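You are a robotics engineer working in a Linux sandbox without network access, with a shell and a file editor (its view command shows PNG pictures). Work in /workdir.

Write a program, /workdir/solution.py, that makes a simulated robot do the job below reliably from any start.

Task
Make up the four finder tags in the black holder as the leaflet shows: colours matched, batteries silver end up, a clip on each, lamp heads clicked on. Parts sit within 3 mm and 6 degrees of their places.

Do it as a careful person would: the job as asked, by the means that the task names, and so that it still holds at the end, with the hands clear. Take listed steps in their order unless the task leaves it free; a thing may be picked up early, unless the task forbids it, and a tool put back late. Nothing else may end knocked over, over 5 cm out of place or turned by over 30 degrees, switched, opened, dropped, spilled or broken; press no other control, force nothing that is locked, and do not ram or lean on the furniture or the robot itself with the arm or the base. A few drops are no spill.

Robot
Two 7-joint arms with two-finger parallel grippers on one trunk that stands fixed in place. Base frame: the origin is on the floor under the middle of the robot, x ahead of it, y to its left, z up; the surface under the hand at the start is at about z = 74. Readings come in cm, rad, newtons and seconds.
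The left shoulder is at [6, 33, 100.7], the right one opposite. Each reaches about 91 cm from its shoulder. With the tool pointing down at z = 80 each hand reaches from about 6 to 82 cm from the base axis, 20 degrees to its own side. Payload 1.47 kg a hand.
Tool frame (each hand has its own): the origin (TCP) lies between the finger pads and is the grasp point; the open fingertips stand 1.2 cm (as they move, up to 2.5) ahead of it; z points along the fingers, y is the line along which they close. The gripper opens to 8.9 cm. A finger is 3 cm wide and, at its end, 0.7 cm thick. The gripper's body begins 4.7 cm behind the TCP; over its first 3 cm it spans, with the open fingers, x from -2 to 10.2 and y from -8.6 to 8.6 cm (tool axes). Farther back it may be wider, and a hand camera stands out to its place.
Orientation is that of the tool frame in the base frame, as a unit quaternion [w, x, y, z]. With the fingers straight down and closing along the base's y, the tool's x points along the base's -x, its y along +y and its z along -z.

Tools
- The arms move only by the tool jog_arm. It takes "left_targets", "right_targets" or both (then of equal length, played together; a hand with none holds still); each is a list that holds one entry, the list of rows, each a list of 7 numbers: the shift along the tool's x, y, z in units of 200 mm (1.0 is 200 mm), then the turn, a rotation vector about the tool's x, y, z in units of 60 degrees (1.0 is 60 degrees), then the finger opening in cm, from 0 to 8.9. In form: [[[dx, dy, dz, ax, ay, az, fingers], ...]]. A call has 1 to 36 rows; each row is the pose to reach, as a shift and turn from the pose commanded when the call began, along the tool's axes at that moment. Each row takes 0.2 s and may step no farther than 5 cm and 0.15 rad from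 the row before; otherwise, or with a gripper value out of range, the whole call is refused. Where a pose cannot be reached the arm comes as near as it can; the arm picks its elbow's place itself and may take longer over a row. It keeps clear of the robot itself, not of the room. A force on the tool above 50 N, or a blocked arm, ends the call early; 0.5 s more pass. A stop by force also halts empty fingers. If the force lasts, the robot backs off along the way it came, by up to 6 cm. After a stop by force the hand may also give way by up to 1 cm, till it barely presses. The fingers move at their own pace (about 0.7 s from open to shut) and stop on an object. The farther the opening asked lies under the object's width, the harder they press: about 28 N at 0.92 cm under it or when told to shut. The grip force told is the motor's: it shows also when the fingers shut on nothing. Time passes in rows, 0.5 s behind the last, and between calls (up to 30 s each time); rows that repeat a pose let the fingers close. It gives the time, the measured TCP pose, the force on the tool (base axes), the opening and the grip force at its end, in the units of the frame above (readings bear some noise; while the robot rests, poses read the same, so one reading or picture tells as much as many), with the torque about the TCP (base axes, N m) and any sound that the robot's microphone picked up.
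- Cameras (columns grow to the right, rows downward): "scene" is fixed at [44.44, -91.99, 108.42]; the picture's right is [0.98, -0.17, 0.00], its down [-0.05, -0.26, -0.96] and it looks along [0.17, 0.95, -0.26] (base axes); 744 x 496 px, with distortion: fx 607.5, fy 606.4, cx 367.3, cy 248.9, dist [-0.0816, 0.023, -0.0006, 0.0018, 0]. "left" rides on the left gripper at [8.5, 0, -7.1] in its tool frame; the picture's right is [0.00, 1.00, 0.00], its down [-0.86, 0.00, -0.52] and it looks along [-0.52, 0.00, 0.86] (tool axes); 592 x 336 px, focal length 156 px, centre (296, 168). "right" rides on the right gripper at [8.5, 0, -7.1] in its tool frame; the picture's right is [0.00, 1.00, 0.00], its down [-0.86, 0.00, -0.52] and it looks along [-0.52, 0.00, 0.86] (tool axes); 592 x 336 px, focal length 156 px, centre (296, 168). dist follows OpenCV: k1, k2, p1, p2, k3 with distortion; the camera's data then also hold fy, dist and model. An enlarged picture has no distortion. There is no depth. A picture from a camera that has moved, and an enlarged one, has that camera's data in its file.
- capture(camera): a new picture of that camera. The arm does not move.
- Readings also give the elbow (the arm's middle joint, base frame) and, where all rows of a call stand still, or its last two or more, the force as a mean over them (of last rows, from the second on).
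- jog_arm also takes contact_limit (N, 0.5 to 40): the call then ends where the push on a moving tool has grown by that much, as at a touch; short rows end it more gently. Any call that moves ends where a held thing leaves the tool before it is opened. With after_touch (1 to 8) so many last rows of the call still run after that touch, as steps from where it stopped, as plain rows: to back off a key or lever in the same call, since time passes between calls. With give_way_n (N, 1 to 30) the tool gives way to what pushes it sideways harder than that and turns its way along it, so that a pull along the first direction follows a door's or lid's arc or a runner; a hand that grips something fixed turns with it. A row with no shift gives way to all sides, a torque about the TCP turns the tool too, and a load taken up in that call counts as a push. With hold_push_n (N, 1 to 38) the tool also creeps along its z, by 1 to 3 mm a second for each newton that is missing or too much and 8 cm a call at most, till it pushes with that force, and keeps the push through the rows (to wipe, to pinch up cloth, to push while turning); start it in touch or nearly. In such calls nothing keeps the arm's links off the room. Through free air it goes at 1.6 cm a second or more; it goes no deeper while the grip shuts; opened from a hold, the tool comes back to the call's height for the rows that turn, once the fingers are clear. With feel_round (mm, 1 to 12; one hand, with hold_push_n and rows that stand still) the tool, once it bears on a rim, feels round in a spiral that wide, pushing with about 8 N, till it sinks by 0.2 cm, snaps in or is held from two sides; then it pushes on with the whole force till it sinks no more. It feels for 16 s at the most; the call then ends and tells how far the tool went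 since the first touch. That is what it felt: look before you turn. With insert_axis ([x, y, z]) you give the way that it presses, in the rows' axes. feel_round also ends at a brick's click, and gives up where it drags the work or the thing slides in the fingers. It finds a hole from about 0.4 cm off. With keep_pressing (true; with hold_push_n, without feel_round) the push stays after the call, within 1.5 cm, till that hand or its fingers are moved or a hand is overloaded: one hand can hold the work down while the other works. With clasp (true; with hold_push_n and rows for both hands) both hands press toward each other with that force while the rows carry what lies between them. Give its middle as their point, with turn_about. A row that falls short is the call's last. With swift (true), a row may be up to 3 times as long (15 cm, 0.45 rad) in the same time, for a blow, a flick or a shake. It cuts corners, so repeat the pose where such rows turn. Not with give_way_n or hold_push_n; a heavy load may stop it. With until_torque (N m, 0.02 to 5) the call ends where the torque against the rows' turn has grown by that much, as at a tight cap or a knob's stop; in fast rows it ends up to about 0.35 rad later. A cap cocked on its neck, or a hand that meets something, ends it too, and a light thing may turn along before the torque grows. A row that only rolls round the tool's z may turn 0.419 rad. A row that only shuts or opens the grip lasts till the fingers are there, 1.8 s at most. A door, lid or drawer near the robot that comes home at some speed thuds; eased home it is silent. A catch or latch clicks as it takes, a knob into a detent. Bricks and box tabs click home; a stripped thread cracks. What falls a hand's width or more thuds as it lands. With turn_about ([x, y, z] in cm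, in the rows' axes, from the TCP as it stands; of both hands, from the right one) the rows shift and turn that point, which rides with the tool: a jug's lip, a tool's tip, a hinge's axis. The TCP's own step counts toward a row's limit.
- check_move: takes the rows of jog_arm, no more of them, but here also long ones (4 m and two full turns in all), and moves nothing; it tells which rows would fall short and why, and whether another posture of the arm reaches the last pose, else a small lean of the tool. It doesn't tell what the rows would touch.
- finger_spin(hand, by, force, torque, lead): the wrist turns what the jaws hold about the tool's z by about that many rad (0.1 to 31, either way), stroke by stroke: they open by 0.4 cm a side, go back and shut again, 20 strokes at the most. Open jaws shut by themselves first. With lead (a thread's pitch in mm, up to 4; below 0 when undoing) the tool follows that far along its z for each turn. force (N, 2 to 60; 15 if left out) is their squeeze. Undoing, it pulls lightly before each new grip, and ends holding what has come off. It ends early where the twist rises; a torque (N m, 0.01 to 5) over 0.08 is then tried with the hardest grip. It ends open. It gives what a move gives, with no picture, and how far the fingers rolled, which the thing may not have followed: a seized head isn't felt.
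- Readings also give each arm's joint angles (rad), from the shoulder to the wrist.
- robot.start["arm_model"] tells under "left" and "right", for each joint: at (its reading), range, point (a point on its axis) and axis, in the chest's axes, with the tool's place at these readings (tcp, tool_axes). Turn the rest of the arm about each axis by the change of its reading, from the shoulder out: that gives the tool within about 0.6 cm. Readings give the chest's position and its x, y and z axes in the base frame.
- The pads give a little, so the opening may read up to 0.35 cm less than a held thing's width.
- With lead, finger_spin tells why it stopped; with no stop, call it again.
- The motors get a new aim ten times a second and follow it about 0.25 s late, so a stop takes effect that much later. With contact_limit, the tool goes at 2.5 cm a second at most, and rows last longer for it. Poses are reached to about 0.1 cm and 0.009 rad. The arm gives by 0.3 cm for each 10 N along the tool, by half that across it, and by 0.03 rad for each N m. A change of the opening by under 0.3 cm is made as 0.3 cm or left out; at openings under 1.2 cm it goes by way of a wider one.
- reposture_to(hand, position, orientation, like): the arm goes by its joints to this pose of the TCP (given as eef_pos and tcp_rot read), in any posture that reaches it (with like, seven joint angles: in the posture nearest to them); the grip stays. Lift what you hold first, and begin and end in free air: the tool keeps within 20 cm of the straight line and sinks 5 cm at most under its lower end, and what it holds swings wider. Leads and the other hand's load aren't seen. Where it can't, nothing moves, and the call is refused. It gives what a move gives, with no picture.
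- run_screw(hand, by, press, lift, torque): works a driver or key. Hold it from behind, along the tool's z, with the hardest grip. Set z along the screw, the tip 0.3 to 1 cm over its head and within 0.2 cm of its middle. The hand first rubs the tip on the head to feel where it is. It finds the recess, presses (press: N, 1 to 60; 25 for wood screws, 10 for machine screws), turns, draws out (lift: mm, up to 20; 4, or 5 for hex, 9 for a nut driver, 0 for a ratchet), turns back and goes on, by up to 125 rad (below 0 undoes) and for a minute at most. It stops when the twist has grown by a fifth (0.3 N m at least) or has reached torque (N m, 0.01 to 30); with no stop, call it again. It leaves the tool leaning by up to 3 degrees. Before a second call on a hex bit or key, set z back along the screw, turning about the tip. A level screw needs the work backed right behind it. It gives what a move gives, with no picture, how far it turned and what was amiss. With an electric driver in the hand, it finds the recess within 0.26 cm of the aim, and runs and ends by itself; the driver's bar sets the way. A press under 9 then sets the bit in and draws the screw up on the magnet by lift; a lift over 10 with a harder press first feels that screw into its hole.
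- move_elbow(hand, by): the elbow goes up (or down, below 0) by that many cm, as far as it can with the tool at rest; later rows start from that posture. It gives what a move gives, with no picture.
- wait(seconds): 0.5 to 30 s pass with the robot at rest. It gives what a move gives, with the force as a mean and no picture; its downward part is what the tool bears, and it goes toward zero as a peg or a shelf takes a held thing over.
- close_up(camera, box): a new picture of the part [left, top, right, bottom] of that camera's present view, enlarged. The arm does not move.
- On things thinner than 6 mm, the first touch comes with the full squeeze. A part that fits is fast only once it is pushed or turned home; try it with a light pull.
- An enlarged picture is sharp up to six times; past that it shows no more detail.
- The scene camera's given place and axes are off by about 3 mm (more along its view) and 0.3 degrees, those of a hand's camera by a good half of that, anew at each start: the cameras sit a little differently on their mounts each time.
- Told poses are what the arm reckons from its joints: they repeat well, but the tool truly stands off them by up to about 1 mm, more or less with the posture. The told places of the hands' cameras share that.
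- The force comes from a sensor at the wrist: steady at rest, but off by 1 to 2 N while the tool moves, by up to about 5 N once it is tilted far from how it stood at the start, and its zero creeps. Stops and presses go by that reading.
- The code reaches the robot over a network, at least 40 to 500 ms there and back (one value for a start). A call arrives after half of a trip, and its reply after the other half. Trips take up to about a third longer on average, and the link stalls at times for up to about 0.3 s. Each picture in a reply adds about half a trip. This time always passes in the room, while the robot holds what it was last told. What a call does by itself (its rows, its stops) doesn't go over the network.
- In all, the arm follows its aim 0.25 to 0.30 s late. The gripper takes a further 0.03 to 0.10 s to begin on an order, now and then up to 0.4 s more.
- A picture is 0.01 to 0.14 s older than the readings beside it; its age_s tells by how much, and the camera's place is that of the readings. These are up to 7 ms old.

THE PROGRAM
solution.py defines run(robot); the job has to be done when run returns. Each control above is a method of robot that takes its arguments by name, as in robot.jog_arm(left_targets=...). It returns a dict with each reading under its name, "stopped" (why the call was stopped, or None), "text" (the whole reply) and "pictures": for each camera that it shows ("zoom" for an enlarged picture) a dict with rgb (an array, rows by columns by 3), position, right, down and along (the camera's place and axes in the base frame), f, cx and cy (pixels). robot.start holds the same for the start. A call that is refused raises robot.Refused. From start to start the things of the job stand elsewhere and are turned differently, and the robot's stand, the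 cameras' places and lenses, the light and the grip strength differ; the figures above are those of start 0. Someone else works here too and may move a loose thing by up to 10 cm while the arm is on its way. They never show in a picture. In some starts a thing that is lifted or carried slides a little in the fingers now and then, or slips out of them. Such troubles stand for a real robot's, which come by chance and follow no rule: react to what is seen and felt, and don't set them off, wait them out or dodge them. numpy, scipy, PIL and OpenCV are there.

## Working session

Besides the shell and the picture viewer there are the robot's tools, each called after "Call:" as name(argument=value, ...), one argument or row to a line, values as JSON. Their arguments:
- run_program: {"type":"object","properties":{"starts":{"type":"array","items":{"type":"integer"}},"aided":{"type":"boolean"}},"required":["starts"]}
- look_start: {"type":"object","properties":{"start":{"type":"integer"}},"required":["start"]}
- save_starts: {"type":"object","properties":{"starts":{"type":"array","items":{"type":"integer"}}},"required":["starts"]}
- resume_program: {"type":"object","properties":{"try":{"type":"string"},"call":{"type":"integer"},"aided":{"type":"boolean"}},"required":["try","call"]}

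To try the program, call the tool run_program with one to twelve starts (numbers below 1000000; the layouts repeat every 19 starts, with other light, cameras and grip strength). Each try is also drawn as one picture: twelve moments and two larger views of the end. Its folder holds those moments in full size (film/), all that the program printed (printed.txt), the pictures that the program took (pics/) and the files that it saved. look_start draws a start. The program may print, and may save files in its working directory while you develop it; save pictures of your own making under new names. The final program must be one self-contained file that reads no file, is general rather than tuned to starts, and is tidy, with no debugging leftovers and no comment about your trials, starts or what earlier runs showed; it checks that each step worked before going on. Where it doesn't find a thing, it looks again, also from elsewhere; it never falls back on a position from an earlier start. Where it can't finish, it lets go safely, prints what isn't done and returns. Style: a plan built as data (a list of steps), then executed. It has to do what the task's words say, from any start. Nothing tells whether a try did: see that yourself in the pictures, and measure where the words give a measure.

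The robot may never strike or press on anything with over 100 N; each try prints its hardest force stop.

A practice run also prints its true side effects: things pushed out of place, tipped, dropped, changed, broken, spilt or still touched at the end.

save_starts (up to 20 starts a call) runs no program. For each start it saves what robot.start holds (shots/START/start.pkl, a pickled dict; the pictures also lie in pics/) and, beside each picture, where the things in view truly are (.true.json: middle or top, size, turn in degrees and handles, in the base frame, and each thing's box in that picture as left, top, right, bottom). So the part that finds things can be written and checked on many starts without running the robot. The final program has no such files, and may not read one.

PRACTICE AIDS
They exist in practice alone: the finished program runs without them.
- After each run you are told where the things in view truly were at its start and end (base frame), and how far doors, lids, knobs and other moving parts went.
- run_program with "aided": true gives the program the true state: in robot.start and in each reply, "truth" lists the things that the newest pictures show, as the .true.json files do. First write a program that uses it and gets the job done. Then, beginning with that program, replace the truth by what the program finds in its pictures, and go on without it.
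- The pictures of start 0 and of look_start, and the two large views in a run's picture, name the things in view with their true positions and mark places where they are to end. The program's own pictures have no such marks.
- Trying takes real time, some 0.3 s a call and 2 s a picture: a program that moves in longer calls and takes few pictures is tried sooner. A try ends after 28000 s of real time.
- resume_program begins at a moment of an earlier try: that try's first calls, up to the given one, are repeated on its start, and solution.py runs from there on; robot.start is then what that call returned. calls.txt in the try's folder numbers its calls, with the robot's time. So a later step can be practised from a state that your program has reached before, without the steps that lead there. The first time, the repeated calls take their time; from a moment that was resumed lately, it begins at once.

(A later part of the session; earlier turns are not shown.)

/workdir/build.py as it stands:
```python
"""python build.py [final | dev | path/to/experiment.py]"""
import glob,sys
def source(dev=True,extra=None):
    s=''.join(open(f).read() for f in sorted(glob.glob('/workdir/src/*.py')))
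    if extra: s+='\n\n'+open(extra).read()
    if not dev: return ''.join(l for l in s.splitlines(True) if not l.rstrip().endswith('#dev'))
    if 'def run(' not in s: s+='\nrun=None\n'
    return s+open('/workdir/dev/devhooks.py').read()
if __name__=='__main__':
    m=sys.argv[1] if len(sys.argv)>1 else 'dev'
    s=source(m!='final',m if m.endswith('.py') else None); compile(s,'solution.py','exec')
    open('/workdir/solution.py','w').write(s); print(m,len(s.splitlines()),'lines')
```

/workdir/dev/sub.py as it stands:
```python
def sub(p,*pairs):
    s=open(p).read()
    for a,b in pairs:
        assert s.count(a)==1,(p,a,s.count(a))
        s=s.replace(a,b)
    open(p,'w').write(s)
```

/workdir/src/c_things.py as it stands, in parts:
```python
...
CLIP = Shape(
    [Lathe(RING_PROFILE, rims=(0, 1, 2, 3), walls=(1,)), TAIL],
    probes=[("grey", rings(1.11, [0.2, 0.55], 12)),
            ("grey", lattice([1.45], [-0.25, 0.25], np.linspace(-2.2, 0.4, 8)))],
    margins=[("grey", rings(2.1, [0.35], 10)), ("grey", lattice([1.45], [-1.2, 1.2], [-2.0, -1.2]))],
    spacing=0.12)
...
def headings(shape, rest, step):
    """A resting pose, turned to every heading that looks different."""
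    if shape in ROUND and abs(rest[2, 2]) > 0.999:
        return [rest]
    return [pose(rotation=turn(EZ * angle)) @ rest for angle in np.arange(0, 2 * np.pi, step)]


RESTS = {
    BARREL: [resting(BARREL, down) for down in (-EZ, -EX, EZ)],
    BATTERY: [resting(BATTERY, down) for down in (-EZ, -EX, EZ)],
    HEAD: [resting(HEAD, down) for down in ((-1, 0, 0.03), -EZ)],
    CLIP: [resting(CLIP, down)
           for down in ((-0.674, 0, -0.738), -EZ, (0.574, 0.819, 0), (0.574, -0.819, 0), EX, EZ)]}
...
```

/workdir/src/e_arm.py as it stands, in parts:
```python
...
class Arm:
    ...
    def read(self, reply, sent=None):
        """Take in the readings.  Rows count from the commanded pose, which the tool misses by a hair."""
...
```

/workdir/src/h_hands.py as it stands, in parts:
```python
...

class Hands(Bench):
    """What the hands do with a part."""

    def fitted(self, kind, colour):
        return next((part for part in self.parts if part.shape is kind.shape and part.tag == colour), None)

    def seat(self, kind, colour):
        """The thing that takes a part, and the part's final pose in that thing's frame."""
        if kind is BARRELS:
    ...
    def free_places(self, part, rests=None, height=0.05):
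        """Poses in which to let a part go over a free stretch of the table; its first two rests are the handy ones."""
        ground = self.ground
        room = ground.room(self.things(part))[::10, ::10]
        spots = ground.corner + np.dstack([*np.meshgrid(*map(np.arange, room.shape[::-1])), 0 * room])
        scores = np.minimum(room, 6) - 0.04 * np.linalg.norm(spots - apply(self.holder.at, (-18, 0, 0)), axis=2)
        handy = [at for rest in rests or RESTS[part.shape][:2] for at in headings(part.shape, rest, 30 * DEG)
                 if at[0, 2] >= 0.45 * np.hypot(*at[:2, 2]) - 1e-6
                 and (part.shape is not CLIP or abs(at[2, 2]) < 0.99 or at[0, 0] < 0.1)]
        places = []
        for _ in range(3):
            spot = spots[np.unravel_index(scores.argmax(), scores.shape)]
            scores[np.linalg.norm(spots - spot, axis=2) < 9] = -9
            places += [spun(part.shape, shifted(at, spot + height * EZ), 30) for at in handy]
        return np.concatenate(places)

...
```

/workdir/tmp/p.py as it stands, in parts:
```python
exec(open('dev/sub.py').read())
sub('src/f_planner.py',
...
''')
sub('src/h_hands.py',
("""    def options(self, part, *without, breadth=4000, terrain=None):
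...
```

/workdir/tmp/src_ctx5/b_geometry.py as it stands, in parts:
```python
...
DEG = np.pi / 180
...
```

Call:
run_program(
  starts=[47,66,68,51,52,53,55,56,57,58],
  aided=true,
)

```text
start 47: the program ran to its end; ended at 990 s after 510 calls; force stops 0; side effects: none; picture: runs/023_start47/film.png
truly, at the start (base frame, cm): tag barrel middle [49.7, 4.5, 77.2], turned 86.0 degrees; battery middle [51.1, 23.3, 76.7], turned -90.0 degrees; parcel clip middle [56.2, 13.4, 74.4], turned 102.0 degrees; tag barrel middle [67.8, 18.0, 77.2], turned -160.0 degrees; battery middle [51.1, 18.1, 76.7], turned -90.0 degrees; parcel clip middle [57.8, -11.0, 74.4], turned 24.0 degrees; tag barrel middle [43.9, -9.8, 77.2], turned -88.0 degrees; battery middle [51.1, 12.9, 76.7], turned -90.0 degrees; parcel clip middle [39.6, -1.9, 74.4], turned -46.0 degrees; tag barrel middle [54.8, 32.3, 77.2], turned -29.0 degrees; battery middle [51.1, 7.7, 76.7], turned -90.0 degrees; parcel clip middle [59.0, 8.1, 75.8], turned -42.0 degrees; lamp head middle [42.7, -16.4, 75.3], turned -163.0 degrees; lamp head middle [62.2, -20.2, 75.3], turned -121.0 degrees; lamp head middle [42.9, 11.2, 75.3], turned -158.0 degrees; lamp head middle [55.1, 0.4, 75.3], turned -100.0 degrees
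truly, at the end (base frame, cm): tag barrel middle [62.1, 10.3, 77.8], turned -154.0 degrees; parcel clip middle [62.0, 4.2, 78.7], turned -91.0 degrees; tag barrel middle [62.1, 4.1, 77.8], turned -161.0 degrees; parcel clip middle [62.0, -2.1, 78.7], turned -88.0 degrees; tag barrel middle [62.1, -2.1, 77.8], turned -87.0 degrees; parcel clip middle [62.0, 10.3, 78.7], turned -89.0 degrees; tag barrel middle [62.1, -8.3, 77.8], turned -30.0 degrees; parcel clip middle [62.0, -8.3, 78.7], turned -89.0 degrees; lamp head middle [62.1, 10.3, 82.5], turned 91.0 degrees; lamp head middle [62.1, 4.1, 82.5], turned 164.0 degrees; lamp head middle [62.1, -2.1, 82.5], turned -150.0 degrees; lamp head middle [62.1, -8.3, 82.5], turned -140.0 degrees; steel roller middle [55.7, -45.0, 76.4], turned 0.0 degrees; green plug middle [42.7, 38.6, 74.5], turned -180.0 degrees
there is no way to take a clip for the blue tag; trying again
All four tags are made up.

start 66: the program ran to its end; ended at 276 s after 163 calls; force stops 0; side effects: none; picture: runs/023_start66/film.png
truly, at the start (base frame, cm): tag barrel middle [49.7, 4.5, 77.2], turned 86.0 degrees; battery middle [51.1, 23.3, 76.7], turned -90.0 degrees; parcel clip middle [56.2, 13.4, 74.4], turned 102.0 degrees; tag barrel middle [67.8, 18.0, 77.2], turned -160.0 degrees; battery middle [51.1, 18.1, 76.7], turned -90.0 degrees; parcel clip middle [57.8, -11.0, 74.4], turned 24.0 degrees; tag barrel middle [43.9, -9.8, 77.2], turned -88.0 degrees; battery middle [51.1, 12.9, 76.7], turned -90.0 degrees; parcel clip middle [39.6, -1.9, 74.4], turned -46.0 degrees; tag barrel middle [54.8, 32.3, 77.2], turned -29.0 degrees; battery middle [51.1, 7.7, 76.7], turned -90.0 degrees; parcel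 clip middle [59.0, 8.1, 75.8], turned -42.0 degrees; lamp head middle [42.7, -16.4, 75.3], turned -163.0 degrees; lamp head middle [62.2, -20.2, 75.3], turned -121.0 degrees; lamp head middle [42.9, 11.2, 75.3], turned -158.0 degrees; lamp head middle [55.1, 0.4, 75.3], turned -100.0 degrees
truly, at the end (base frame, cm): tag barrel middle [62.1, 10.4, 77.8], turned -154.0 degrees; battery middle [51.1, 23.3, 76.7], turned -90.0 degrees; parcel clip middle [56.2, 13.4, 74.4], turned 102.0 degrees; tag barrel middle [67.8, 18.0, 77.2], turned -160.0 degrees; battery middle [51.1, 18.1, 76.7], turned -90.0 degrees; parcel clip middle [42.1, -24.2, 74.4], turned -27.0 degrees; tag barrel middle [62.1, -2.1, 77.8], turned -88.0 degrees; battery middle [51.1, 12.9, 76.7], turned -90.0 degrees; parcel clip middle [39.6, -1.9, 74.4], turned -46.0 degrees; tag barrel middle [62.1, -8.3, 77.8], turned -30.0 degrees; battery middle [51.1, 7.7, 76.7], turned -90.0 degrees; parcel clip middle [59.1, 8.0, 75.7], turned -43.0 degrees; lamp head middle [42.7, -16.4, 75.3], turned -163.0 degrees; lamp head middle [62.2, -20.2, 75.3], turned -121.0 degrees; lamp head middle [42.9, 11.2, 75.3], turned -158.0 degrees; lamp head middle [40.3, 18.1, 75.3], turned 48.0 degrees
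need at least one array to concatenate; trying again
need at least one array to concatenate; trying again
need at least one array to concatenate; trying again
need at least one array to concatenate; trying again
need at least one array to concatenate
Not done: battery of the red tag, clip of the red tag, lamp head of the red tag, barrel of the yellow tag, battery of the yellow tag, clip of the yellow tag, lamp head of the yellow tag, battery of the green tag, clip of the green tag, lamp head of the green tag, battery of the blue tag, clip of the blue tag, lamp head of the blue tag
cut by the dev guard

start 68: the program ran to its end; ended at 971 s after 565 calls; force stops 0; side effects: none; picture: runs/023_start68/film.png
truly, at the start (base frame, cm): tag barrel middle [39.1, 19.5, 77.2], turned -77.0 degrees; battery middle [46.1, 18.3, 76.7], turned -90.0 degrees; parcel clip middle [53.9, -11.8, 75.8], turned -73.0 degrees; tag barrel middle [31.9, -5.8, 77.2], turned -112.0 degrees; battery middle [46.1, 13.1, 76.7], turned -90.0 degrees; parcel clip middle [35.8, -21.4, 74.4], turned 46.0 degrees; tag barrel middle [43.7, 25.1, 77.2], turned -95.0 degrees; battery middle [46.1, 7.9, 76.7], turned -90.0 degrees; parcel clip middle [51.3, 7.4, 74.4], turned -175.0 degrees; tag barrel middle [34.3, 0.6, 77.2], turned 15.0 degrees; battery middle [46.1, 2.7, 76.7], turned -90.0 degrees; parcel clip middle [63.1, -29.9, 74.4], turned -69.0 degrees; lamp head middle [46.2, -31.0, 75.3], turned 65.0 degrees; lamp head middle [41.3, 5.8, 75.3], turned 137.0 degrees; lamp head middle [49.6, -24.4, 75.3], turned -90.0 degrees; lamp head middle [46.1, -4.5, 75.3], turned 170.0 degrees
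truly, at the end (base frame, cm): tag barrel middle [57.1, 5.3, 77.8], turned -77.0 degrees; parcel clip middle [57.0, 5.3, 78.7], turned -91.0 degrees; tag barrel middle [57.1, -0.9, 77.8], turned -113.0 degrees; parcel clip middle [57.0, -7.1, 78.7], turned -90.0 degrees; tag barrel middle [57.1, -7.1, 77.8], turned -96.0 degrees; parcel clip middle [57.0, -13.3, 78.7], turned -89.0 degrees; tag barrel middle [57.1, -13.3, 77.8], turned 31.0 degrees; parcel clip middle [57.0, -0.9, 78.7], turned -89.0 degrees; lamp head middle [57.1, 5.3, 82.5], turned 134.0 degrees; lamp head middle [57.1, -0.9, 82.5], turned 121.0 degrees; lamp head middle [57.1, -7.1, 82.5], turned 153.0 degrees; lamp head middle [57.1, -13.3, 82.5], turned -60.0 degrees; white plug middle [33.6, 43.0, 74.5], turned -180.0 degrees; yellow plug middle [41.8, 47.7, 74.6], turned -180.0 degrees; green plug middle [37.7, 33.6, 74.5], turned -180.0 degrees; red plug middle [50.0, 46.8, 74.6], turned -180.0 degrees
All four tags are made up.

start 51: the program ran to its end; ended at 821 s after 524 calls; force stops 0; side effects: none; picture: runs/023_start51/film.png
truly, at the start (base frame, cm): tag barrel middle [46.8, 45.6, 77.2], turned -162.0 degrees; battery middle [51.1, 28.3, 76.7], turned -90.0 degrees; parcel clip middle [35.6, 24.0, 74.4], turned 35.0 degrees; tag barrel middle [64.0, 29.1, 77.2], turned -164.0 degrees; battery middle [51.1, 23.1, 76.7], turned -90.0 degrees; parcel clip middle [58.2, 27.3, 74.4], turned 61.0 degrees; tag barrel middle [54.1, 38.6, 77.2], turned 95.0 degrees; battery middle [51.1, 17.9, 76.7], turned -90.0 degrees; parcel clip middle [41.9, -0.1, 74.4], turned -7.0 degrees; tag barrel middle [42.9, 17.2, 77.2], turned -76.0 degrees; battery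 middle [51.1, 12.7, 76.7], turned -90.0 degrees; parcel clip middle [54.6, 6.4, 74.4], turned 170.0 degrees; lamp head middle [56.2, -10.4, 75.3], turned -136.0 degrees; lamp head middle [48.5, 5.5, 75.3], turned -173.0 degrees; lamp head middle [49.7, -19.8, 75.3], turned 160.0 degrees; lamp head middle [39.6, -12.2, 75.3], turned 160.0 degrees
truly, at the end (base frame, cm): tag barrel middle [62.1, 15.3, 77.8], turned -162.0 degrees; parcel clip middle [62.0, 9.1, 78.7], turned -89.0 degrees; tag barrel middle [62.1, 9.1, 77.8], turned -163.0 degrees; parcel clip middle [62.0, -3.3, 78.7], turned -90.0 degrees; tag barrel middle [62.1, 2.9, 77.8], turned 95.0 degrees; parcel clip middle [62.0, 15.3, 78.7], turned -89.0 degrees; tag barrel middle [62.1, -3.3, 77.8], turned -76.0 degrees; parcel clip middle [62.0, 2.8, 78.7], turned -89.0 degrees; lamp head middle [62.1, 15.3, 82.5], turned 102.0 degrees; lamp head middle [62.1, 9.1, 82.5], turned -150.0 degrees; lamp head middle [62.1, 2.9, 82.5], turned -138.0 degrees; lamp head middle [62.1, -3.3, 82.5], turned -149.0 degrees; tag leaflet middle [81.1, 8.3, 87.3], turned -79.0 degrees; steel roller middle [55.7, -40.0, 76.4], turned 0.0 degrees; green plug middle [42.7, 43.6, 74.5], turned -180.0 degrees
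All four tags are made up.

start 52: the program ran to its end; ended at 949 s after 509 calls; force stops 0; side effects: none; picture: runs/023_start52/film.png
truly, at the start (base frame, cm): tag barrel middle [37.0, -5.4, 77.2], turned 113.0 degrees; battery middle [46.1, 8.3, 76.7], turned -90.0 degrees; parcel clip middle [40.1, -32.2, 74.4], turned -106.0 degrees; tag barrel middle [52.0, 13.0, 77.2], turned 6.0 degrees; battery middle [46.1, 3.1, 76.7], turned -90.0 degrees; parcel clip middle [56.6, 5.2, 74.4], turned 56.0 degrees; tag barrel middle [46.3, 16.3, 77.2], turned -117.0 degrees; battery middle [46.1, -2.1, 76.7], turned -90.0 degrees; parcel clip middle [42.6, -13.6, 74.4], turned 18.0 degrees; tag barrel middle [37.3, 4.1, 77.2], turned -171.0 degrees; battery middle [46.1, -7.3, 76.7], turned -90.0 degrees; parcel clip middle [31.9, -37.7, 74.4], turned 10.0 degrees; lamp head middle [49.8, -7.1, 75.3], turned 79.0 degrees; lamp head middle [36.2, -15.3, 75.3], turned -32.0 degrees; lamp head middle [37.6, -26.8, 75.3], turned -173.0 degrees; lamp head middle [49.2, -14.3, 75.3], turned -72.0 degrees
truly, at the end (base frame, cm): tag barrel middle [57.1, -4.7, 77.8], turned 113.0 degrees; battery middle [57.2, -23.2, 79.6], turned -91.0 degrees; parcel clip middle [57.0, -17.1, 78.7], turned -92.0 degrees; tag barrel middle [57.1, -10.9, 77.8], turned 6.0 degrees; parcel clip middle [57.0, -4.7, 78.7], turned -89.0 degrees; tag barrel middle [57.1, -17.1, 77.8], turned -133.0 degrees; parcel clip middle [57.0, -10.8, 78.7], turned -89.0 degrees; tag barrel middle [57.2, -23.3, 77.8], turned -171.0 degrees; parcel clip middle [57.1, -23.3, 78.7], turned -90.0 degrees; lamp head middle [57.1, -4.7, 82.5], turned 133.0 degrees; lamp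 head middle [57.1, -10.9, 82.5], turned 134.0 degrees; lamp head middle [57.1, -17.1, 82.5], turned -165.0 degrees; lamp head middle [57.2, -23.3, 82.5], turned -101.0 degrees; tag leaflet middle [77.2, -3.4, 87.3], turned -101.0 degrees; white plug middle [33.6, 33.0, 74.5], turned -180.0 degrees; yellow plug middle [41.8, 37.7, 74.6], turned -180.0 degrees
All four tags are made up.

start 53: the program ran to its end; ended at 942 s after 510 calls; force stops 0; side effects: none; picture: runs/023_start53/film.png
truly, at the start (base frame, cm): tag barrel middle [40.8, -8.2, 77.2], turned 69.0 degrees; battery middle [46.1, 8.3, 76.7], turned -90.0 degrees; parcel clip middle [32.8, -28.1, 74.4], turned 147.0 degrees; tag barrel middle [38.8, 11.0, 77.2], turned 180.0 degrees; battery middle [46.1, 3.1, 76.7], turned -90.0 degrees; parcel clip middle [54.3, -33.8, 74.4], turned -109.0 degrees; tag barrel middle [45.2, 18.7, 77.2], turned -167.0 degrees; battery middle [46.1, -2.1, 76.7], turned -90.0 degrees; parcel clip middle [39.7, -40.7, 74.4], turned 3.0 degrees; tag barrel middle [65.0, 11.1, 77.2], turned -40.0 degrees; battery middle [46.1, -7.3, 76.7], turned -90.0 degrees; parcel clip middle [34.5, -21.2, 74.4], turned 75.0 degrees; lamp head middle [32.6, -34.4, 75.3], turned 8.0 degrees; lamp head middle [51.5, -17.0, 75.3], turned -17.0 degrees; lamp head middle [34.5, -13.3, 75.3], turned 175.0 degrees; lamp head middle [42.3, -15.3, 75.3], turned -91.0 degrees
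truly, at the end (base frame, cm): tag barrel middle [57.1, -4.7, 77.8], turned 68.0 degrees; parcel clip middle [56.9, -17.0, 78.7], turned -89.0 degrees; tag barrel middle [57.1, -10.9, 77.8], turned 179.0 degrees; parcel clip middle [57.0, -10.9, 78.7], turned -89.0 degrees; tag barrel middle [57.1, -17.0, 77.8], turned -158.0 degrees; battery middle [57.2, -10.9, 79.6], turned -107.0 degrees; parcel clip middle [57.0, -23.3, 78.7], turned -89.0 degrees; tag barrel middle [57.1, -23.3, 77.8], turned -86.0 degrees; parcel clip middle [57.0, -4.7, 78.7], turned -89.0 degrees; lamp head middle [57.1, -4.7, 82.5], turned 120.0 degrees; lamp head middle [57.1, -10.9, 82.5], turned -27.0 degrees; lamp head middle [57.1, -17.0, 82.6], turned -164.0 degrees; lamp head middle [57.1, -23.3, 82.6], turned 179.0 degrees; steel roller middle [50.8, -60.0, 76.4], turned 0.0 degrees; brake roller middle [56.5, -60.0, 76.4], turned 0.0 degrees
the clip does not lie as it did; trying again
the left arm was stopped: stopped in row 5 (left hand): the held thing left the tool; the commanded ; trying again
All four tags are made up.

start 55: the program ran to its end; ended at 997 s after 526 calls; force stops 0; side effects: none; picture: runs/023_start55/film.png
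truly, at the start (base frame, cm): tag barrel middle [47.5, -13.3, 77.2], turned -178.0 degrees; battery middle [46.1, 8.3, 76.7], turned -90.0 degrees; parcel clip middle [38.3, -36.8, 74.4], turned 94.0 degrees; tag barrel middle [55.5, 14.1, 77.2], turned -121.0 degrees; battery middle [46.1, 3.1, 76.7], turned -90.0 degrees; parcel clip middle [47.7, -39.1, 74.6], turned -162.0 degrees; tag barrel middle [37.1, -5.6, 77.2], turned -87.0 degrees; battery middle [46.1, -2.1, 76.7], turned -90.0 degrees; parcel clip middle [50.7, -9.3, 75.2], turned -34.0 degrees; tag barrel middle [48.1, -17.6, 77.2], turned 41.0 degrees; battery middle [46.1, -7.3, 76.7], turned -90.0 degrees; parcel clip middle [37.6, -14.4, 74.4], turned -31.0 degrees; lamp head middle [33.4, -31.8, 75.3], turned -43.0 degrees; lamp head middle [31.3, -40.6, 75.3], turned -44.0 degrees; lamp head middle [35.6, 4.7, 75.3], turned 124.0 degrees; lamp head middle [41.6, -25.6, 75.3], turned 51.0 degrees
truly, at the end (base frame, cm): tag barrel middle [57.1, -4.7, 77.8], turned -178.0 degrees; battery middle [57.1, -23.3, 79.6], turned -77.0 degrees; parcel clip middle [57.0, -17.1, 78.7], turned -89.0 degrees; tag barrel middle [57.2, -10.9, 77.8], turned -113.0 degrees; battery middle [57.1, -17.1, 79.6], turned -81.0 degrees; parcel clip middle [57.0, -10.9, 78.7], turned -89.0 degrees; tag barrel middle [57.1, -17.1, 77.8], turned -74.0 degrees; battery middle [57.2, -4.7, 79.6], turned -61.0 degrees; parcel clip middle [57.0, -23.3, 78.7], turned -92.0 degrees; tag barrel middle [57.1, -23.3, 77.8], turned 41.0 degrees; battery middle [57.2, -10.9, 79.6], turned -108.0 degrees; parcel clip middle [57.0, -4.7, 78.7], turned -90.0 degrees; lamp head middle [57.1, -4.7, 82.5], turned 121.0 degrees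; lamp head middle [57.2, -10.9, 82.6], turned 150.0 degrees; lamp head middle [57.1, -17.1, 82.5], turned 162.0 degrees; lamp head middle [57.1, -23.3, 82.5], turned -114.0 degrees
the clip has been moved; trying again
the green lamp head can't be fitted as it is held; trying again
All four tags are made up.

start 56: the program ran to its end; ended at 921 s after 519 calls; force stops 0; side effects: none; picture: runs/023_start56/film.png
truly, at the start (base frame, cm): tag barrel middle [42.2, 0.0, 77.2], turned 102.0 degrees; battery middle [56.1, 8.3, 76.7], turned -90.0 degrees; parcel clip middle [45.5, -18.6, 74.4], turned -178.0 degrees; tag barrel middle [73.7, 11.3, 77.2], turned -77.0 degrees; battery middle [56.1, 3.1, 76.7], turned -90.0 degrees; parcel clip middle [51.0, 5.3, 75.2], turned -169.0 degrees; tag barrel middle [42.8, -25.1, 77.2], turned -8.0 degrees; battery middle [56.1, -2.1, 76.7], turned -90.0 degrees; parcel clip middle [62.6, -35.0, 74.4], turned -55.0 degrees; tag barrel middle [64.7, 3.3, 77.2], turned -165.0 degrees; battery middle [56.1, -7.3, 76.7], turned -90.0 degrees; parcel clip middle [58.5, -15.5, 74.4], turned 176.0 degrees; lamp head middle [45.6, -6.8, 75.3], turned 146.0 degrees; lamp head middle [52.1, -13.4, 75.3], turned 73.0 degrees; lamp head middle [48.3, -31.3, 75.3], turned -80.0 degrees; lamp head middle [44.4, -39.6, 75.3], turned 121.0 degrees
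truly, at the end (base frame, cm): tag barrel middle [67.2, -4.7, 77.8], turned 121.0 degrees; parcel clip middle [67.0, -10.9, 78.7], turned -89.0 degrees; tag barrel middle [67.2, -10.9, 77.8], turned -80.0 degrees; battery middle [67.2, -17.1, 79.6], turned -106.0 degrees; parcel clip middle [67.0, -23.4, 78.7], turned -89.0 degrees; tag barrel middle [67.2, -17.1, 77.8], turned -8.0 degrees; battery middle [67.1, -10.9, 79.6], turned -105.0 degrees; parcel clip middle [67.0, -17.1, 78.7], turned -90.0 degrees; tag barrel middle [67.1, -23.3, 77.8], turned -166.0 degrees; battery middle [67.2, -4.6, 79.6], turned -136.0 degrees; parcel clip middle [67.0, -4.7, 78.7], turned -91.0 degrees; lamp head middle [67.2, -4.7, 82.6], turned 134.0 degrees; lamp head middle [67.2, -10.9, 82.5], turned -91.0 degrees; lamp head middle [67.2, -17.1, 82.5], turned -105.0 degrees; lamp head middle [67.1, -23.3, 82.5], turned -90.0 degrees; tag leaflet middle [82.6, -21.2, 87.3], turned -97.0 degrees
the clip has been moved; trying again
the clip has been moved; trying again
the clip has been moved; trying again
All four tags are made up.

start 57: the program ran to its end; ended at 928 s after 508 calls; force stops 0; side effects: none; picture: runs/023_start57/film.png
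truly, at the start (base frame, cm): tag barrel middle [53.3, 4.1, 77.2], turned -170.0 degrees; battery middle [61.1, 8.3, 76.7], turned -90.0 degrees; parcel clip middle [52.0, -15.2, 74.4], turned 47.0 degrees; tag barrel middle [57.3, -14.7, 77.2], turned 84.0 degrees; battery middle [61.1, 3.1, 76.7], turned -90.0 degrees; parcel clip middle [54.8, -38.1, 74.4], turned -170.0 degrees; tag barrel middle [52.2, -21.5, 77.2], turned 20.0 degrees; battery middle [61.1, -2.1, 76.7], turned -90.0 degrees; parcel clip middle [73.7, -34.4, 74.4], turned -156.0 degrees; tag barrel middle [68.9, 4.3, 77.2], turned -70.0 degrees; battery middle [61.1, -7.3, 76.7], turned -90.0 degrees; parcel clip middle [47.8, -20.2, 74.4], turned -129.0 degrees; lamp head middle [50.4, -7.2, 75.3], turned 26.0 degrees; lamp head middle [63.7, -16.3, 75.3], turned -120.0 degrees; lamp head middle [52.8, -27.7, 75.3], turned 33.0 degrees; lamp head middle [64.5, -10.3, 75.3], turned -158.0 degrees
truly, at the end (base frame, cm): tag barrel middle [72.2, -4.7, 77.8], turned -140.0 degrees; parcel clip middle [72.0, -4.6, 78.7], turned -91.0 degrees; tag barrel middle [72.1, -10.8, 77.8], turned 83.0 degrees; parcel clip middle [72.0, -23.2, 78.7], turned -91.0 degrees; tag barrel middle [72.2, -17.1, 77.8], turned 20.0 degrees; parcel clip middle [72.0, -10.8, 78.7], turned -89.0 degrees; tag barrel middle [72.1, -23.3, 77.8], turned -72.0 degrees; parcel clip middle [72.0, -17.1, 78.7], turned -91.0 degrees; lamp head middle [72.2, -4.7, 82.5], turned 135.0 degrees; lamp head middle [72.1, -10.8, 82.5], turned 166.0 degrees; lamp head middle [72.2, -17.1, 82.5], turned -94.0 degrees; lamp head middle [72.1, -23.3, 82.5], turned 139.0 degrees; white plug middle [48.6, 33.0, 74.5], turned -180.0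 degrees; tag leaflet middle [94.6, -15.2, 87.3], turned -91.0 degrees; green plug middle [52.7, 23.6, 74.5], turned -180.0 degrees
All four tags are made up.

start 58: the program ran to its end; ended at 1100 s after 578 calls; force stops 0; side effects: none; picture: runs/023_start58/film.png
truly, at the start (base frame, cm): tag barrel middle [67.2, -1.9, 77.2], turned -130.0 degrees; battery middle [61.1, 18.3, 76.7], turned -90.0 degrees; parcel clip middle [66.5, 2.7, 75.2], turned 27.0 degrees; tag barrel middle [64.4, 8.0, 77.2], turned -5.0 degrees; battery middle [61.1, 13.1, 76.7], turned -90.0 degrees; parcel clip middle [46.6, 0.8, 74.4], turned 28.0 degrees; tag barrel middle [63.6, 27.8, 77.2], turned 99.0 degrees; battery middle [61.1, 7.9, 76.7], turned -90.0 degrees; parcel clip middle [52.3, -23.9, 74.4], turned -144.0 degrees; tag barrel middle [48.8, -13.7, 77.2], turned 130.0 degrees; battery middle [61.1, 2.7, 76.7], turned -90.0 degrees; parcel clip middle [63.5, -14.4, 75.7], turned 43.0 degrees; lamp head middle [54.4, 2.4, 75.3], turned -28.0 degrees; lamp head middle [71.0, -22.6, 75.3], turned -40.0 degrees; lamp head middle [52.0, -6.4, 75.3], turned 119.0 degrees; lamp head middle [63.3, -6.8, 75.3], turned -139.0 degrees
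truly, at the end (base frame, cm): tag barrel middle [72.1, 5.3, 77.8], turned -129.0 degrees; battery middle [72.2, -13.3, 79.6], turned -84.0 degrees; parcel clip middle [72.0, -7.0, 78.7], turned -88.0 degrees; tag barrel middle [72.1, -0.8, 77.8], turned -6.0 degrees; parcel clip middle [72.0, 5.3, 78.7], turned -88.0 degrees; tag barrel middle [72.1, -7.1, 77.8], turned 115.0 degrees; parcel clip middle [72.0, -0.8, 78.7], turned -92.0 degrees; tag barrel middle [72.1, -13.3, 77.8], turned 130.0 degrees; parcel clip middle [72.0, -13.3, 78.7], turned -90.0 degrees; lamp head middle [72.1, 5.3, 82.5], turned 167.0 degrees; lamp head middle [72.1, -0.8, 82.5], turned 165.0 degrees; lamp head middle [72.1, -7.1, 82.5], turned -89.0 degrees; lamp head middle [72.1, -13.2, 82.5], turned -178.0 degrees; white plug middle [48.6, 43.0, 74.5], turned -180.0 degrees; yellow plug middle [56.8, 47.7, 74.6], turned -180.0 degrees; green plug middle [52.7, 33.6, 74.5], turned -180.0 degrees
All four tags are made up.
```

```bash
cd /workdir && grep -a -n 'PUSH\|TROUBLE\|HOPELESS\|aside\|lost\|MOVE\|not easy\|near the hole' runs/023_start66/log.txt | cut -c1-260; grep -a -A22 'BUG' runs/023_start66/log.txt | head -40
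```

```text
49:  near the hole clip 22.000
50:  near the hole clip 22.000
51:  near the hole blue lamp head 5.550
52:MOVE green blue lamp head left aside 2.509 [54.96 -0.603 77.11]z[0.006 0.032 -0.999]x[-0.178 -0.983 -0.033] lean 90.000 0.900 spin 0.000
77:MOVE green green barrel left fit 0.448 [43.90 -9.874 79.23]z[-0.001 -0.003 -1.000]x[0.707 -0.707 0.002] lean 0.000 0.900 spin 0.000
117:  near the hole clip 22.000
126:  near the hole clip 22.000
127:MOVE blue clip left aside 13.016 [58.60 -13.47 76.63]z[0.036 0.052 -0.998]x[0.399 -0.916 -0.033] lean -45.000 0.450 spin 0.000
153:MOVE blue blue barrel left fit 0.555 [54.63 32.29 79.17]z[0.168 -0.045 -0.985]x[0.951 -0.255 0.174] lean 10.000 0.900 spin 0.000
188:  near the hole clip 22.000
195:  near the hole clip 4.041
196:  near the hole clip 4.794
197:MOVE red red barrel left fit 0.538 [49.69 4.459 79.18]z[0.001 0.002 -1.000]x[-0.000 -1.000 -0.002] lean 0.000 0.900 spin 0.000
232:  near the hole clip 6.496
233:MOVE yellow clip left aside 4.042 [59.04 8.165 79.12]z[0.002 -0.007 -1.000]x[0.842 0.540 -0.002] lean 0.000 0.900 spin 15.000
245:TROUBLE need at least one array to concatenate BUG Traceback (most recent call last):
250:    self.put_aside(move.goals)
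252:  File "solution.py", line 1813, in put_aside
261:TROUBLE need at least one array to concatenate BUG Traceback (most recent call last):
269:    self.put_aside(self.free_places(part))
271:  File "solution.py", line 1813, in put_aside
280:TROUBLE need at least one array to concatenate BUG Traceback (most recent call last):
288:    self.put_aside(self.free_places(part))
290:  File "solution.py", line 1813, in put_aside
299:TROUBLE need at least one array to concatenate BUG Traceback (most recent call last):
307:    self.put_aside(self.free_places(part))
309:  File "solution.py", line 1813, in put_aside
318:TROUBLE need at least one array to concatenate BUG Traceback (most recent call last):
326:    self.put_aside(self.free_places(part))
328:  File "solution.py", line 1813, in put_aside
335:HOPELESS need at least one array to concatenate
TROUBLE need at least one array to concatenate BUG Traceback (most recent call last):
  File "solution.py", line 2292, in carry_out
    if step.action(self, step):
       ~~~~~~~~~~~^^^^^^^^^^^^
  File "solution.py", line 2266, in fit
    self.put_aside(move.goals)
    ~~~~~~~~~~~~~~^^^^^^^^^^^^
  File "solution.py", line 1813, in put_aside
    hanging = self.free_places(part, [resting(part.shape, at[2, :3])])
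  File "solution.py", line 1805, in free_places
    return np.concatenate(places)
           ~~~~~~~~~~~~~~^^^^^^^^
ValueError: need at least one array to concatenate

   #149 jog l 2  t 246.400 [59.07, 8.1, 79.2] w 2.510 g 23.500 F [0.1, -0.5, 0.7] q [0.56, 0.6, -0.14, 1.74, 0.1, 0.79, 0.95]  
   #150 jog l 8  t 248.700 [59.05, 8.11, 82.23] w 2.510 g 23.800 F [0.0, -0.4, 0.5] q [0.56, 0.55, -0.14, 1.73, 0.09, 0.86, 0.96]  
TROUBLE need at least one array to concatenate BUG Traceback (most recent call last):
  File "solution.py", line 2291, in carry_out
    self.recover()
    ~~~~~~~~~~~~^^
  File "solution.py", line 2196, in recover
    self.free_hand()
    ~~~~~~~~~~~~~~^^
  File "solution.py", line 2215, in free_hand
    self.put_aside(self.free_places(part))
    ~~~~~~~~~~~~~~^^^^^^^^^^^^^^^^^^^^^^^^
  File "solution.py", line 1813, in put_aside
    hanging = self.free_places(part, [resting(part.shape, at[2, :3])])
  File "solution.py", line 1805, in free_places
    return np.concatenate(places)
           ~~~~~~~~~~~~~~^^^^^^^^
ValueError: need at least one array to concatenate

   #151 jog l 2  t 249.700 [59.05, 8.11, 82.21] w 2.510 g 23.700 F [0.0, -0.4, 0.5] q [0.56, 0.55, -0.14, 1.73, 0.09, 0.86, 0.96]  
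   #152 jog l 7  t 251.800 [59.09, 8.11, 85.24] w 2.510 g 23.400 F [0.3, -0.3, 0.5] q [0.57, 0.5, -0.15, 1.71, 0.08, 0.93, 0.96]  
TROUBLE need at least one array to concatenate BUG Traceback (most recent call last):
  File "solution.py", line 2291, in carry_out
    self.recover()
    ~~~~~~~~~~~~^^
  File "solution.py", line 2196, in recover
```

```bash
cd /workdir && for s in 47 53 55 56; do echo == $s; grep -a -n 'PUSH\|TROUBLE\|HOPELESS\|aside\|lost\|not easy\|near the hole' runs/023_start$s/log.txt | cut -c1-220; done
```

```text
== 47
67:  near the hole clip 6.362
68:  near the hole clip 4.784
104:  near the hole clip 22.000
105:  near the hole blue lamp head 4.581
141:  near the hole clip 22.000
148:  near the hole clip 13.858
185:  near the hole clip 22.000
186:  near the hole blue lamp head 4.582
471:  not easy None [10.5, 0]
472:  not easy None [10.5, 0]
473:  not easy None [10.5, 0]
474:MOVE green clip right aside 12.583 [58.58 -13.41 76.65]z[0.035 0.054 -0.998]x[-0.399 0.916 0.036] lean 45.000 0.450 spin 0.000
544:  not easy None [0]
545:TROUBLE there is no way to take a clip for the blue tag 
755:  not easy 15.346 [4.1]
756:  not easy 15.346 [4.1]
757:MOVE blue blue lamp head left aside 4.581 [54.60 1.097 77.12]z[0.260 -0.016 -0.965]x[-0.175 -0.984 -0.030] lean 90.000 0.900 spin 0.000
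== 53
118:  near the hole yellow lamp head 2.562
501:  not easy 5.254 [3.3]
502:  not easy 5.254 [3.3]
514:  not easy 5.012 [2.8]
523:TROUBLE the clip does not lie as it did 
636:  not easy 12.367 [2.0]
714:  not easy 10.697 [3.9]
715:MOVE yellow yellow lamp head left aside 4.420 [51.42 -16.81 77.20]z[-0.032 0.010 -0.999]x[0.957 -0.289 -0.033] lean 90.000 0.900 spin 0.000
757:TROUBLE the left arm was stopped: stopped in row 5 (left hand): the held thing left the tool; the commanded pose is now the measured one 
== 55
64:  near the hole clip 22.000
65:  near the hole clip 22.000
143:  near the hole clip 22.000
177:  near the hole clip 22.000
324:lost clip
325:TROUBLE the clip has been moved 
414:  not easy 5.887 [4.0, 2.6, 5.2]
415:  not easy 6.340 [4.0, 2.6, 5.2]
416:  not easy 8.274 [4.0, 2.6, 5.2]
417:  not easy 5.887 [4.0, 2.6, 5.2]
466:  not easy 12.725 [4.0, 5.2]
474:  not easy 5.926 [4.8, 4.0]
511:  not easy None [4.0]
519:  not easy None [3.9]
520:MOVE blue clip right aside 4.009 [50.09 -10.41 78.03]z[0.052 -0.035 -0.998]x[0.831 -0.552 0.063] lean 180.000 0.900 spin 0.000
549:  not easy 8.298 [3.0]
678:  not easy 6.913 [2.4]
701:TROUBLE the green lamp head can't be fitted as it is held 
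759:  not easy None [2.1]
760:  not easy 6.913 [2.4]
799:  not easy None [2.1]
800:MOVE blue blue lamp head right aside 2.597 [41.08 -25.98 77.17]z[-0.016 -0.020 -1.000]x[0.616 0.787 -0.026] lean 90.000 0.900 spin 0.000
== 56
206:lost clip
207:TROUBLE the clip has been moved 
258:lost clip
259:TROUBLE the clip has been moved 
307:lost clip
308:TROUBLE the clip has been moved 
487:  not easy 5.069 [3.1, 4.0]
488:  not easy 5.317 [3.1, 4.0]
489:  not easy 5.069 [3.1, 4.0]
542:  not easy None [4.0]
549:  not easy None [4.0]
550:MOVE blue clip right aside 9.503 [50.80 6.884 77.02]z[0.078 -0.536 -0.840]x[-0.181 0.821 -0.541] lean 57.000 0.450 spin -55.000
```

```bash
cd /workdir && cat dev/sub.py && python - <<'E'
exec(open('dev/sub.py').read())
sub('src/h_hands.py', ('''        handy = [at for rest in rests or RESTS[part.shape][:2] for at in headings(part.shape, rest, 30 * DEG)
                 if at[0, 2] >= 0.45 * np.hypot(*at[:2, 2]) - 1e-6
                 and (part.shape is not CLIP or abs(at[2, 2]) < 0.99 or at[0, 0] < 0.1)]
''','''        handy = [at for rest in rests or RESTS[part.shape][:2] for at in headings(part.shape, rest, 30 * DEG)
                 if faces_handily(part.shape, at)]
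'''), ('''class Hands(Bench):''','''def faces_handily(shape, at):
    """A lying part is best taken with its top away from the robot, a level clip with its tail toward it."""
    if abs(at[2, 2]) < 0.99:
        return at[0, 2] >= 0.45 * np.hypot(*at[:2, 2])
    return shape is not CLIP or at[0, 0] < 0.1


class Hands(Bench):'''))
E
sed -n 200,225p runs/023_start56/log.txt | cut -c1-200; echo; sed -n 680,712p runs/023_start55/log.txt | cut -c1-260
```

```text
def sub(p,*pairs):
    s=open(p).read()
    for a,b in pairs:
        assert s.count(a)==1,(p,a,s.count(a))
        s=s.replace(a,b)
    open(p,'w').write(s)
MOVE red battery right fit 0.252 [55.77 -7.408 79.77]z[0.150 0.085 -0.985]x[0.853 0.493 0.172] lean 10.000 0.900 spin 0.000
   #121 jog r 3  t 201.900 [66.85, -23.47, 92.65] w 1.910 g 0.100 F [-0.2, 0.3, 0.1] q [0.01, 0.41, 0.15, 1.67, 0.01, 0.9, -0.39]  
   #122 rep r 0  t 203.500 [55.69, -7.43, 97.7] w 1.910 g 0.000 F [-0.4, -0.2, -0.1] q [0.46, 0.17, 0.01, 1.86, 0.0, 0.95, -0.05]  
   #123 jog r 5  t 205.400 [55.69, -7.39, 84.18] w 1.910 g 0.000 F [-0.1, 0.1, 0.3] q [0.46, 0.34, 0.02, 2.03, 0.0, 0.59, -0.05]  
   view 48 f 156
  weak clip -0.273 40
lost clip
TROUBLE the clip has been moved 
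   #125 jog r 4  t 207.600 [55.7, -7.4, 92.58] w 1.910 g 0.000 F [-0.1, 0.1, 0.1] q [0.45, 0.22, 0.02, 1.95, 0.0, 0.8, -0.05]  
   #126 rep r 0  t 209.400 [51.98, -42.03, 100.62] w 1.910 g 0.000 F [-0.1, 0.2, 0.1] q [-0.18, -0.13, -0.03, 2.1, 0.03, 1.03, -0.22]  
   #127 jog r 3  t 210.900 [52.04, -41.77, 95.61] w 1.910 g 0.100 F [-0.2, 0.1, 0.0] q [-0.17, -0.09, -0.03, 2.21, 0.03, 0.88, -0.22]  
   view 49 f 292
   #129 jog r 5  t 213.400 [52.03, -27.72, 95.67] w 1.910 g 0.100 F [-0.1, 0.0, 0.1] q [-0.03, -0.11, 0.15, 2.23, -0.0, 0.88, 0.12]  
   view 50 f 294
find clip [62.59 -34.95 74.25] 0.906
MOVE red battery right fit 0.252 [55.77 -7.408 79.77]z[0.150 0.085 -0.985]x[0.853 0.493 0.172] lean 10.000 0.900 spin 0.000
   #131 rep r 0  t 217.300 [55.66, -7.35, 100.67] w 1.910 g 0.100 F [0.0, 0.1, -0.1] q [0.47, 0.14, 0.01, 1.8, 0.01, 1.02, -0.05]  
   #132 jog r 6  t 219.300 [55.63, -7.46, 84.22] w 1.910 g 0.100 F [-0.4, 0.3, 0.1] q [0.45, 0.34, 0.02, 2.04, 0.01, 0.59, -0.06]  
   view 51 f 156
  weak clip -0.216 40
   view 52 f 777
track battery 0.852 72.348 [0.057 -0.070 0.015] 0.639
   #135 jog r 2  t 221.300 [55.75, -7.51, 83.76] w 1.910 g 0.100 F [-0.1, 0.3, 0.1] q [0.45, 0.36, 0.02, 2.02, 0.01, 0.6, -0.06]  
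   #136 jog r 11 {'contact_limit': 6} t 224.300 [55.8, -7.49, 79.71] w 1.910 g 0.100 F [-0.2, 0.3, 0.0] q [0.45, 0.44, 0.02, 2.04, 0.0, 0.5, -0.06]  
   view 53 f 569
track battery 0.896 82.168 [0.047 -0.015 0.047] 1.217

   #394 jog r 2  t 750.500 [56.92, -4.85, 94.29] w 3.480 g 0.000 F [-0.8, -0.2, 0.4] q [0.05, 0.47, 0.57, 1.56, -0.26, 1.21, 0.14]  
   #395 rep r 0  t 752.900 [35.12, 5.22, 99.29] w 3.480 g 0.000 F [-0.3, 0.4, 0.5] q [1.05, 0.15, 0.03, 1.8, -0.35, 1.39, -1.01]  
   #396 jog r 6  t 755.000 [35.18, 5.2, 81.49] w 3.480 g 0.000 F [-0.5, 0.6, 0.6] q [1.02, 0.37, 0.04, 2.03, -0.44, 0.96, -0.83]  
   view 152 f 156
   view 153 f 587
track green lamp head 0.810 143.493 [0.249 -0.187 0.114] 2.473
   #399 jog r 2  t 757.200 [35.41, 5.15, 81.16] w 3.480 g 0.000 F [-0.7, 0.5, 0.8] q [1.04, 0.4, 0.03, 2.0, -0.47, 1.0, -0.8]  
   #400 jog r 11 {'contact_limit': 6} t 760.300 [35.37, 5.11, 77.11] w 3.480 g 0.000 F [-0.6, 0.4, 0.9] q [1.04, 0.48, 0.02, 2.0, -0.5, 0.92, -0.75]  
   view 154 f 536
track green lamp head 0.929 125.692 [-0.092 0.131 0.133] 2.112
   #402 jog r 2  t 762.300 [35.36, 5.11, 77.11] w 2.560 g 24.700 F [-0.6, 0.4, 0.9] q [1.04, 0.48, 0.02, 2.01, -0.5, 0.92, -0.75]  
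   view 155 f 544
load green lamp head 0.781 126.181 [0.028 -0.008 -0.024] [0.019 0.033 0.078] true-est(tool) [0.017 -0.014 0.071] tilt 92 vs 92.1
  setting 3.297 19
  stand off [-3.529 -6.127 1.659] 4.918
   #404 jog r 23  t 768.600 [54.12, -25.09, 87.17] w 2.560 g 23.800 F [-1.4, -0.9, 2.2] q [-0.26, 0.62, -0.0, 1.76, 0.93, 1.61, -2.5]  
   view 156 f 526
load green lamp head 0.874 131.960 [0.245 0.011 0.893] [0.005 -31.16 0.181] true-est(tool) [0.013 -0.076 0.065] tilt 31 vs 31.6
   view 157 f 851
base green barrel 0.673 88.834 [0.166 0.024 0.011] [-0.739 -0.079]
  setting inf 0
TROUBLE the green lamp head can't be fitted as it is held 
   #407 jog r 2  t 772.000 [54.11, -25.08, 87.17] w 2.560 g 23.800 F [-1.5, -1.0, 2.1] q [-0.26, 0.62, -0.0, 1.76, 0.93, 1.61, -2.5]  
   #408 jog r 8  t 774.400 [54.11, -25.08, 90.16] w 2.560 g 23.900 F [-0.9, -1.2, 1.5] q [-0.26, 0.56, -0.0, 1.76, 0.93, 1.65, -2.46]  
   #409 jog r 26  t 780.700 [37.24, -4.95, 80.26] w 2.560 g 23.500 F [-0.9, -0.1, 0.6] q [0.75, 0.09, -0.0, 2.51, -0.19, 0.46, 0.92]  
   view 158 f 618
load green lamp head 0.760 134.327 [-0.049 -0.000 0.042] [-0.002 -0.519 0.021] true-est(tool) [0.060 0.015 -0.045] tilt 91 vs 92.1
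   #411 jog r 3  t 783.800 [37.26, -4.94, 79.03] w 2.560 g 23.400 F [-0.8, -0.1, 0.4] q [0.75, 0.12, -0.01, 2.52, -0.22, 0.4, 0.95]  
   #412 jog r 9 {'contact_limit': 4} t 786.700 [37.29, -4.92, 77.88] w 2.560 g 23.700 F [-0.7, 0.2, 1.2] q [0.76, 0.16, -0.01, 2.52, -0.24, 0.37, 0.96] stopped in row 9 (right hand): the force on the tool changed by as much as was asked; the commanded pose now
   #413 jog r 2  t 788.100 [37.28, -4.95, 77.86] w 3.310 g 0.000 F [-0.7, 0.1, 0.5] q [0.76, 0.16, -0.01, 2.51, -0.25, 0.38, 0.97]  
   #414 jog r 6  t 790.200 [37.27, -4.97, 83.42] w 3.310 g 0.100 F [-1.1, 0.1, 0.5] q [0.75, 0.0, 0.01, 2.5, -0.18, 0.55, 0.9]  
   #415 jog r 6  t 792.700 [36.23, -4.87, 88.68] w 3.310 g 0.000 F [-0.9, -0.2, 0.3] q [0.69, 0.09, -0.03, 2.15, 0.2, 1.15, 0.55]  
   view 159 f 647
```

```bash
cd /workdir && cat dev/t11.py dev/ov.py; cat dev/lib.py | head -70
```

```text
exec(open('/workdir/dev/lib.py').read())
def offline(run,n):
    global RESUME; RESUME=run
    class R: start=pickle.load(open('/workdir/runs/%s/start.pkl'%run,'rb')); now=start; Refused=Exception
    return restore(R,n)
exec(open('/workdir/dev/lib.py').read())
ims=[]
for a in sys.argv[2:]:
    if a.startswith('0'): run='runs/'+a; continue
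    v=load(run,int(a)); T,ld=world(v); ims.append(overlay(v,T,k=2))
c=int(sys.argv[1]); tile(ims,'/workdir/tmp/show.png',cols=c,scale=1.33/c)
import sys,glob,pickle; sys.path.insert(0,'/workdir')
import build; exec(build.source())
from PIL import Image
def load(run,n):
    d=pickle.load(open('%s/v%03d.pkl'%(run,n),'rb')); v=View(d['picture'],d['mount'],d['opening'],d['tint']); v.truth=d['truth']; v.side=d['side']; v.state=d.get('state'); v.number=n; return v
PAL=np.array([(200,200,180),(255,255,255),(30,30,30),(150,100,50),(255,0,0),(255,255,0),(0,200,0),(0,0,255)],np.uint8)
def tile(ims,out,cols=3,scale=1.):
    ims=[cv2.resize(i,None,fx=scale,fy=scale,interpolation=cv2.INTER_AREA if scale<1 else cv2.INTER_CUBIC) for i in ims]
    h=max(i.shape[0] for i in ims); w=max(i.shape[1] for i in ims); ims=[np.pad(i,((0,h-i.shape[0]),(0,w-i.shape[1]),(0,0))) for i in ims]
    while len(ims)%cols: ims.append(ims[0]*0)
    Image.fromarray(np.vstack([np.hstack(ims[i:i+cols]) for i in range(0,len(ims),cols)])).save(out)
def overlay(v,things=(),k=2,label=None):
    im=cv2.resize(v.rgb,None,fx=k,fy=k,interpolation=cv2.INTER_CUBIC)
    for t in things:
        if t.at is None: continue
        P,_=t.shape.edges(apply(inverse(t.at),v.eye)); P=apply(t.at,P); uv,_=v.project(P); ok=v.shows(uv)&unhidden(v.eye,P,[v.hand])
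        for a in uv[ok]: cv2.circle(im,(int(((a[0]+.5)*k-.5)*8),int(((a[1]+.5)*k-.5)*8)),6,(255,0,255),-1,cv2.LINE_AA,3)
    cv2.putText(im,str(label if label is not None else getattr(v,'number','')),(4,14*k),0,.45*k,(0,255,255),k)
    return im
NAMES=[('holder',HOLDER,None),('battery rack',RACK,None),('peg board',PEG_BOARD,None)]+[(c+' '+k.name,k.shape,c) for k in (BARRELS,HEADS) for c in COLOURS]+[(k.name,k.shape,None) for k in (BATTERIES,CLIPS) for c in COLOURS]
def world(v):
    T=[Thing(n,s,c,at) for (n,s,c),at in zip(NAMES,v.state['at'])]
    for t,g in zip(T,v.state['tag']): t.tag=g
    L=v.state['load']; ld=None
    if L: ld=T[3+L[0]]; ld.at=v.tool@L[1]; ld.held=L[1]; ld.width=L[2]
    return T,ld
```

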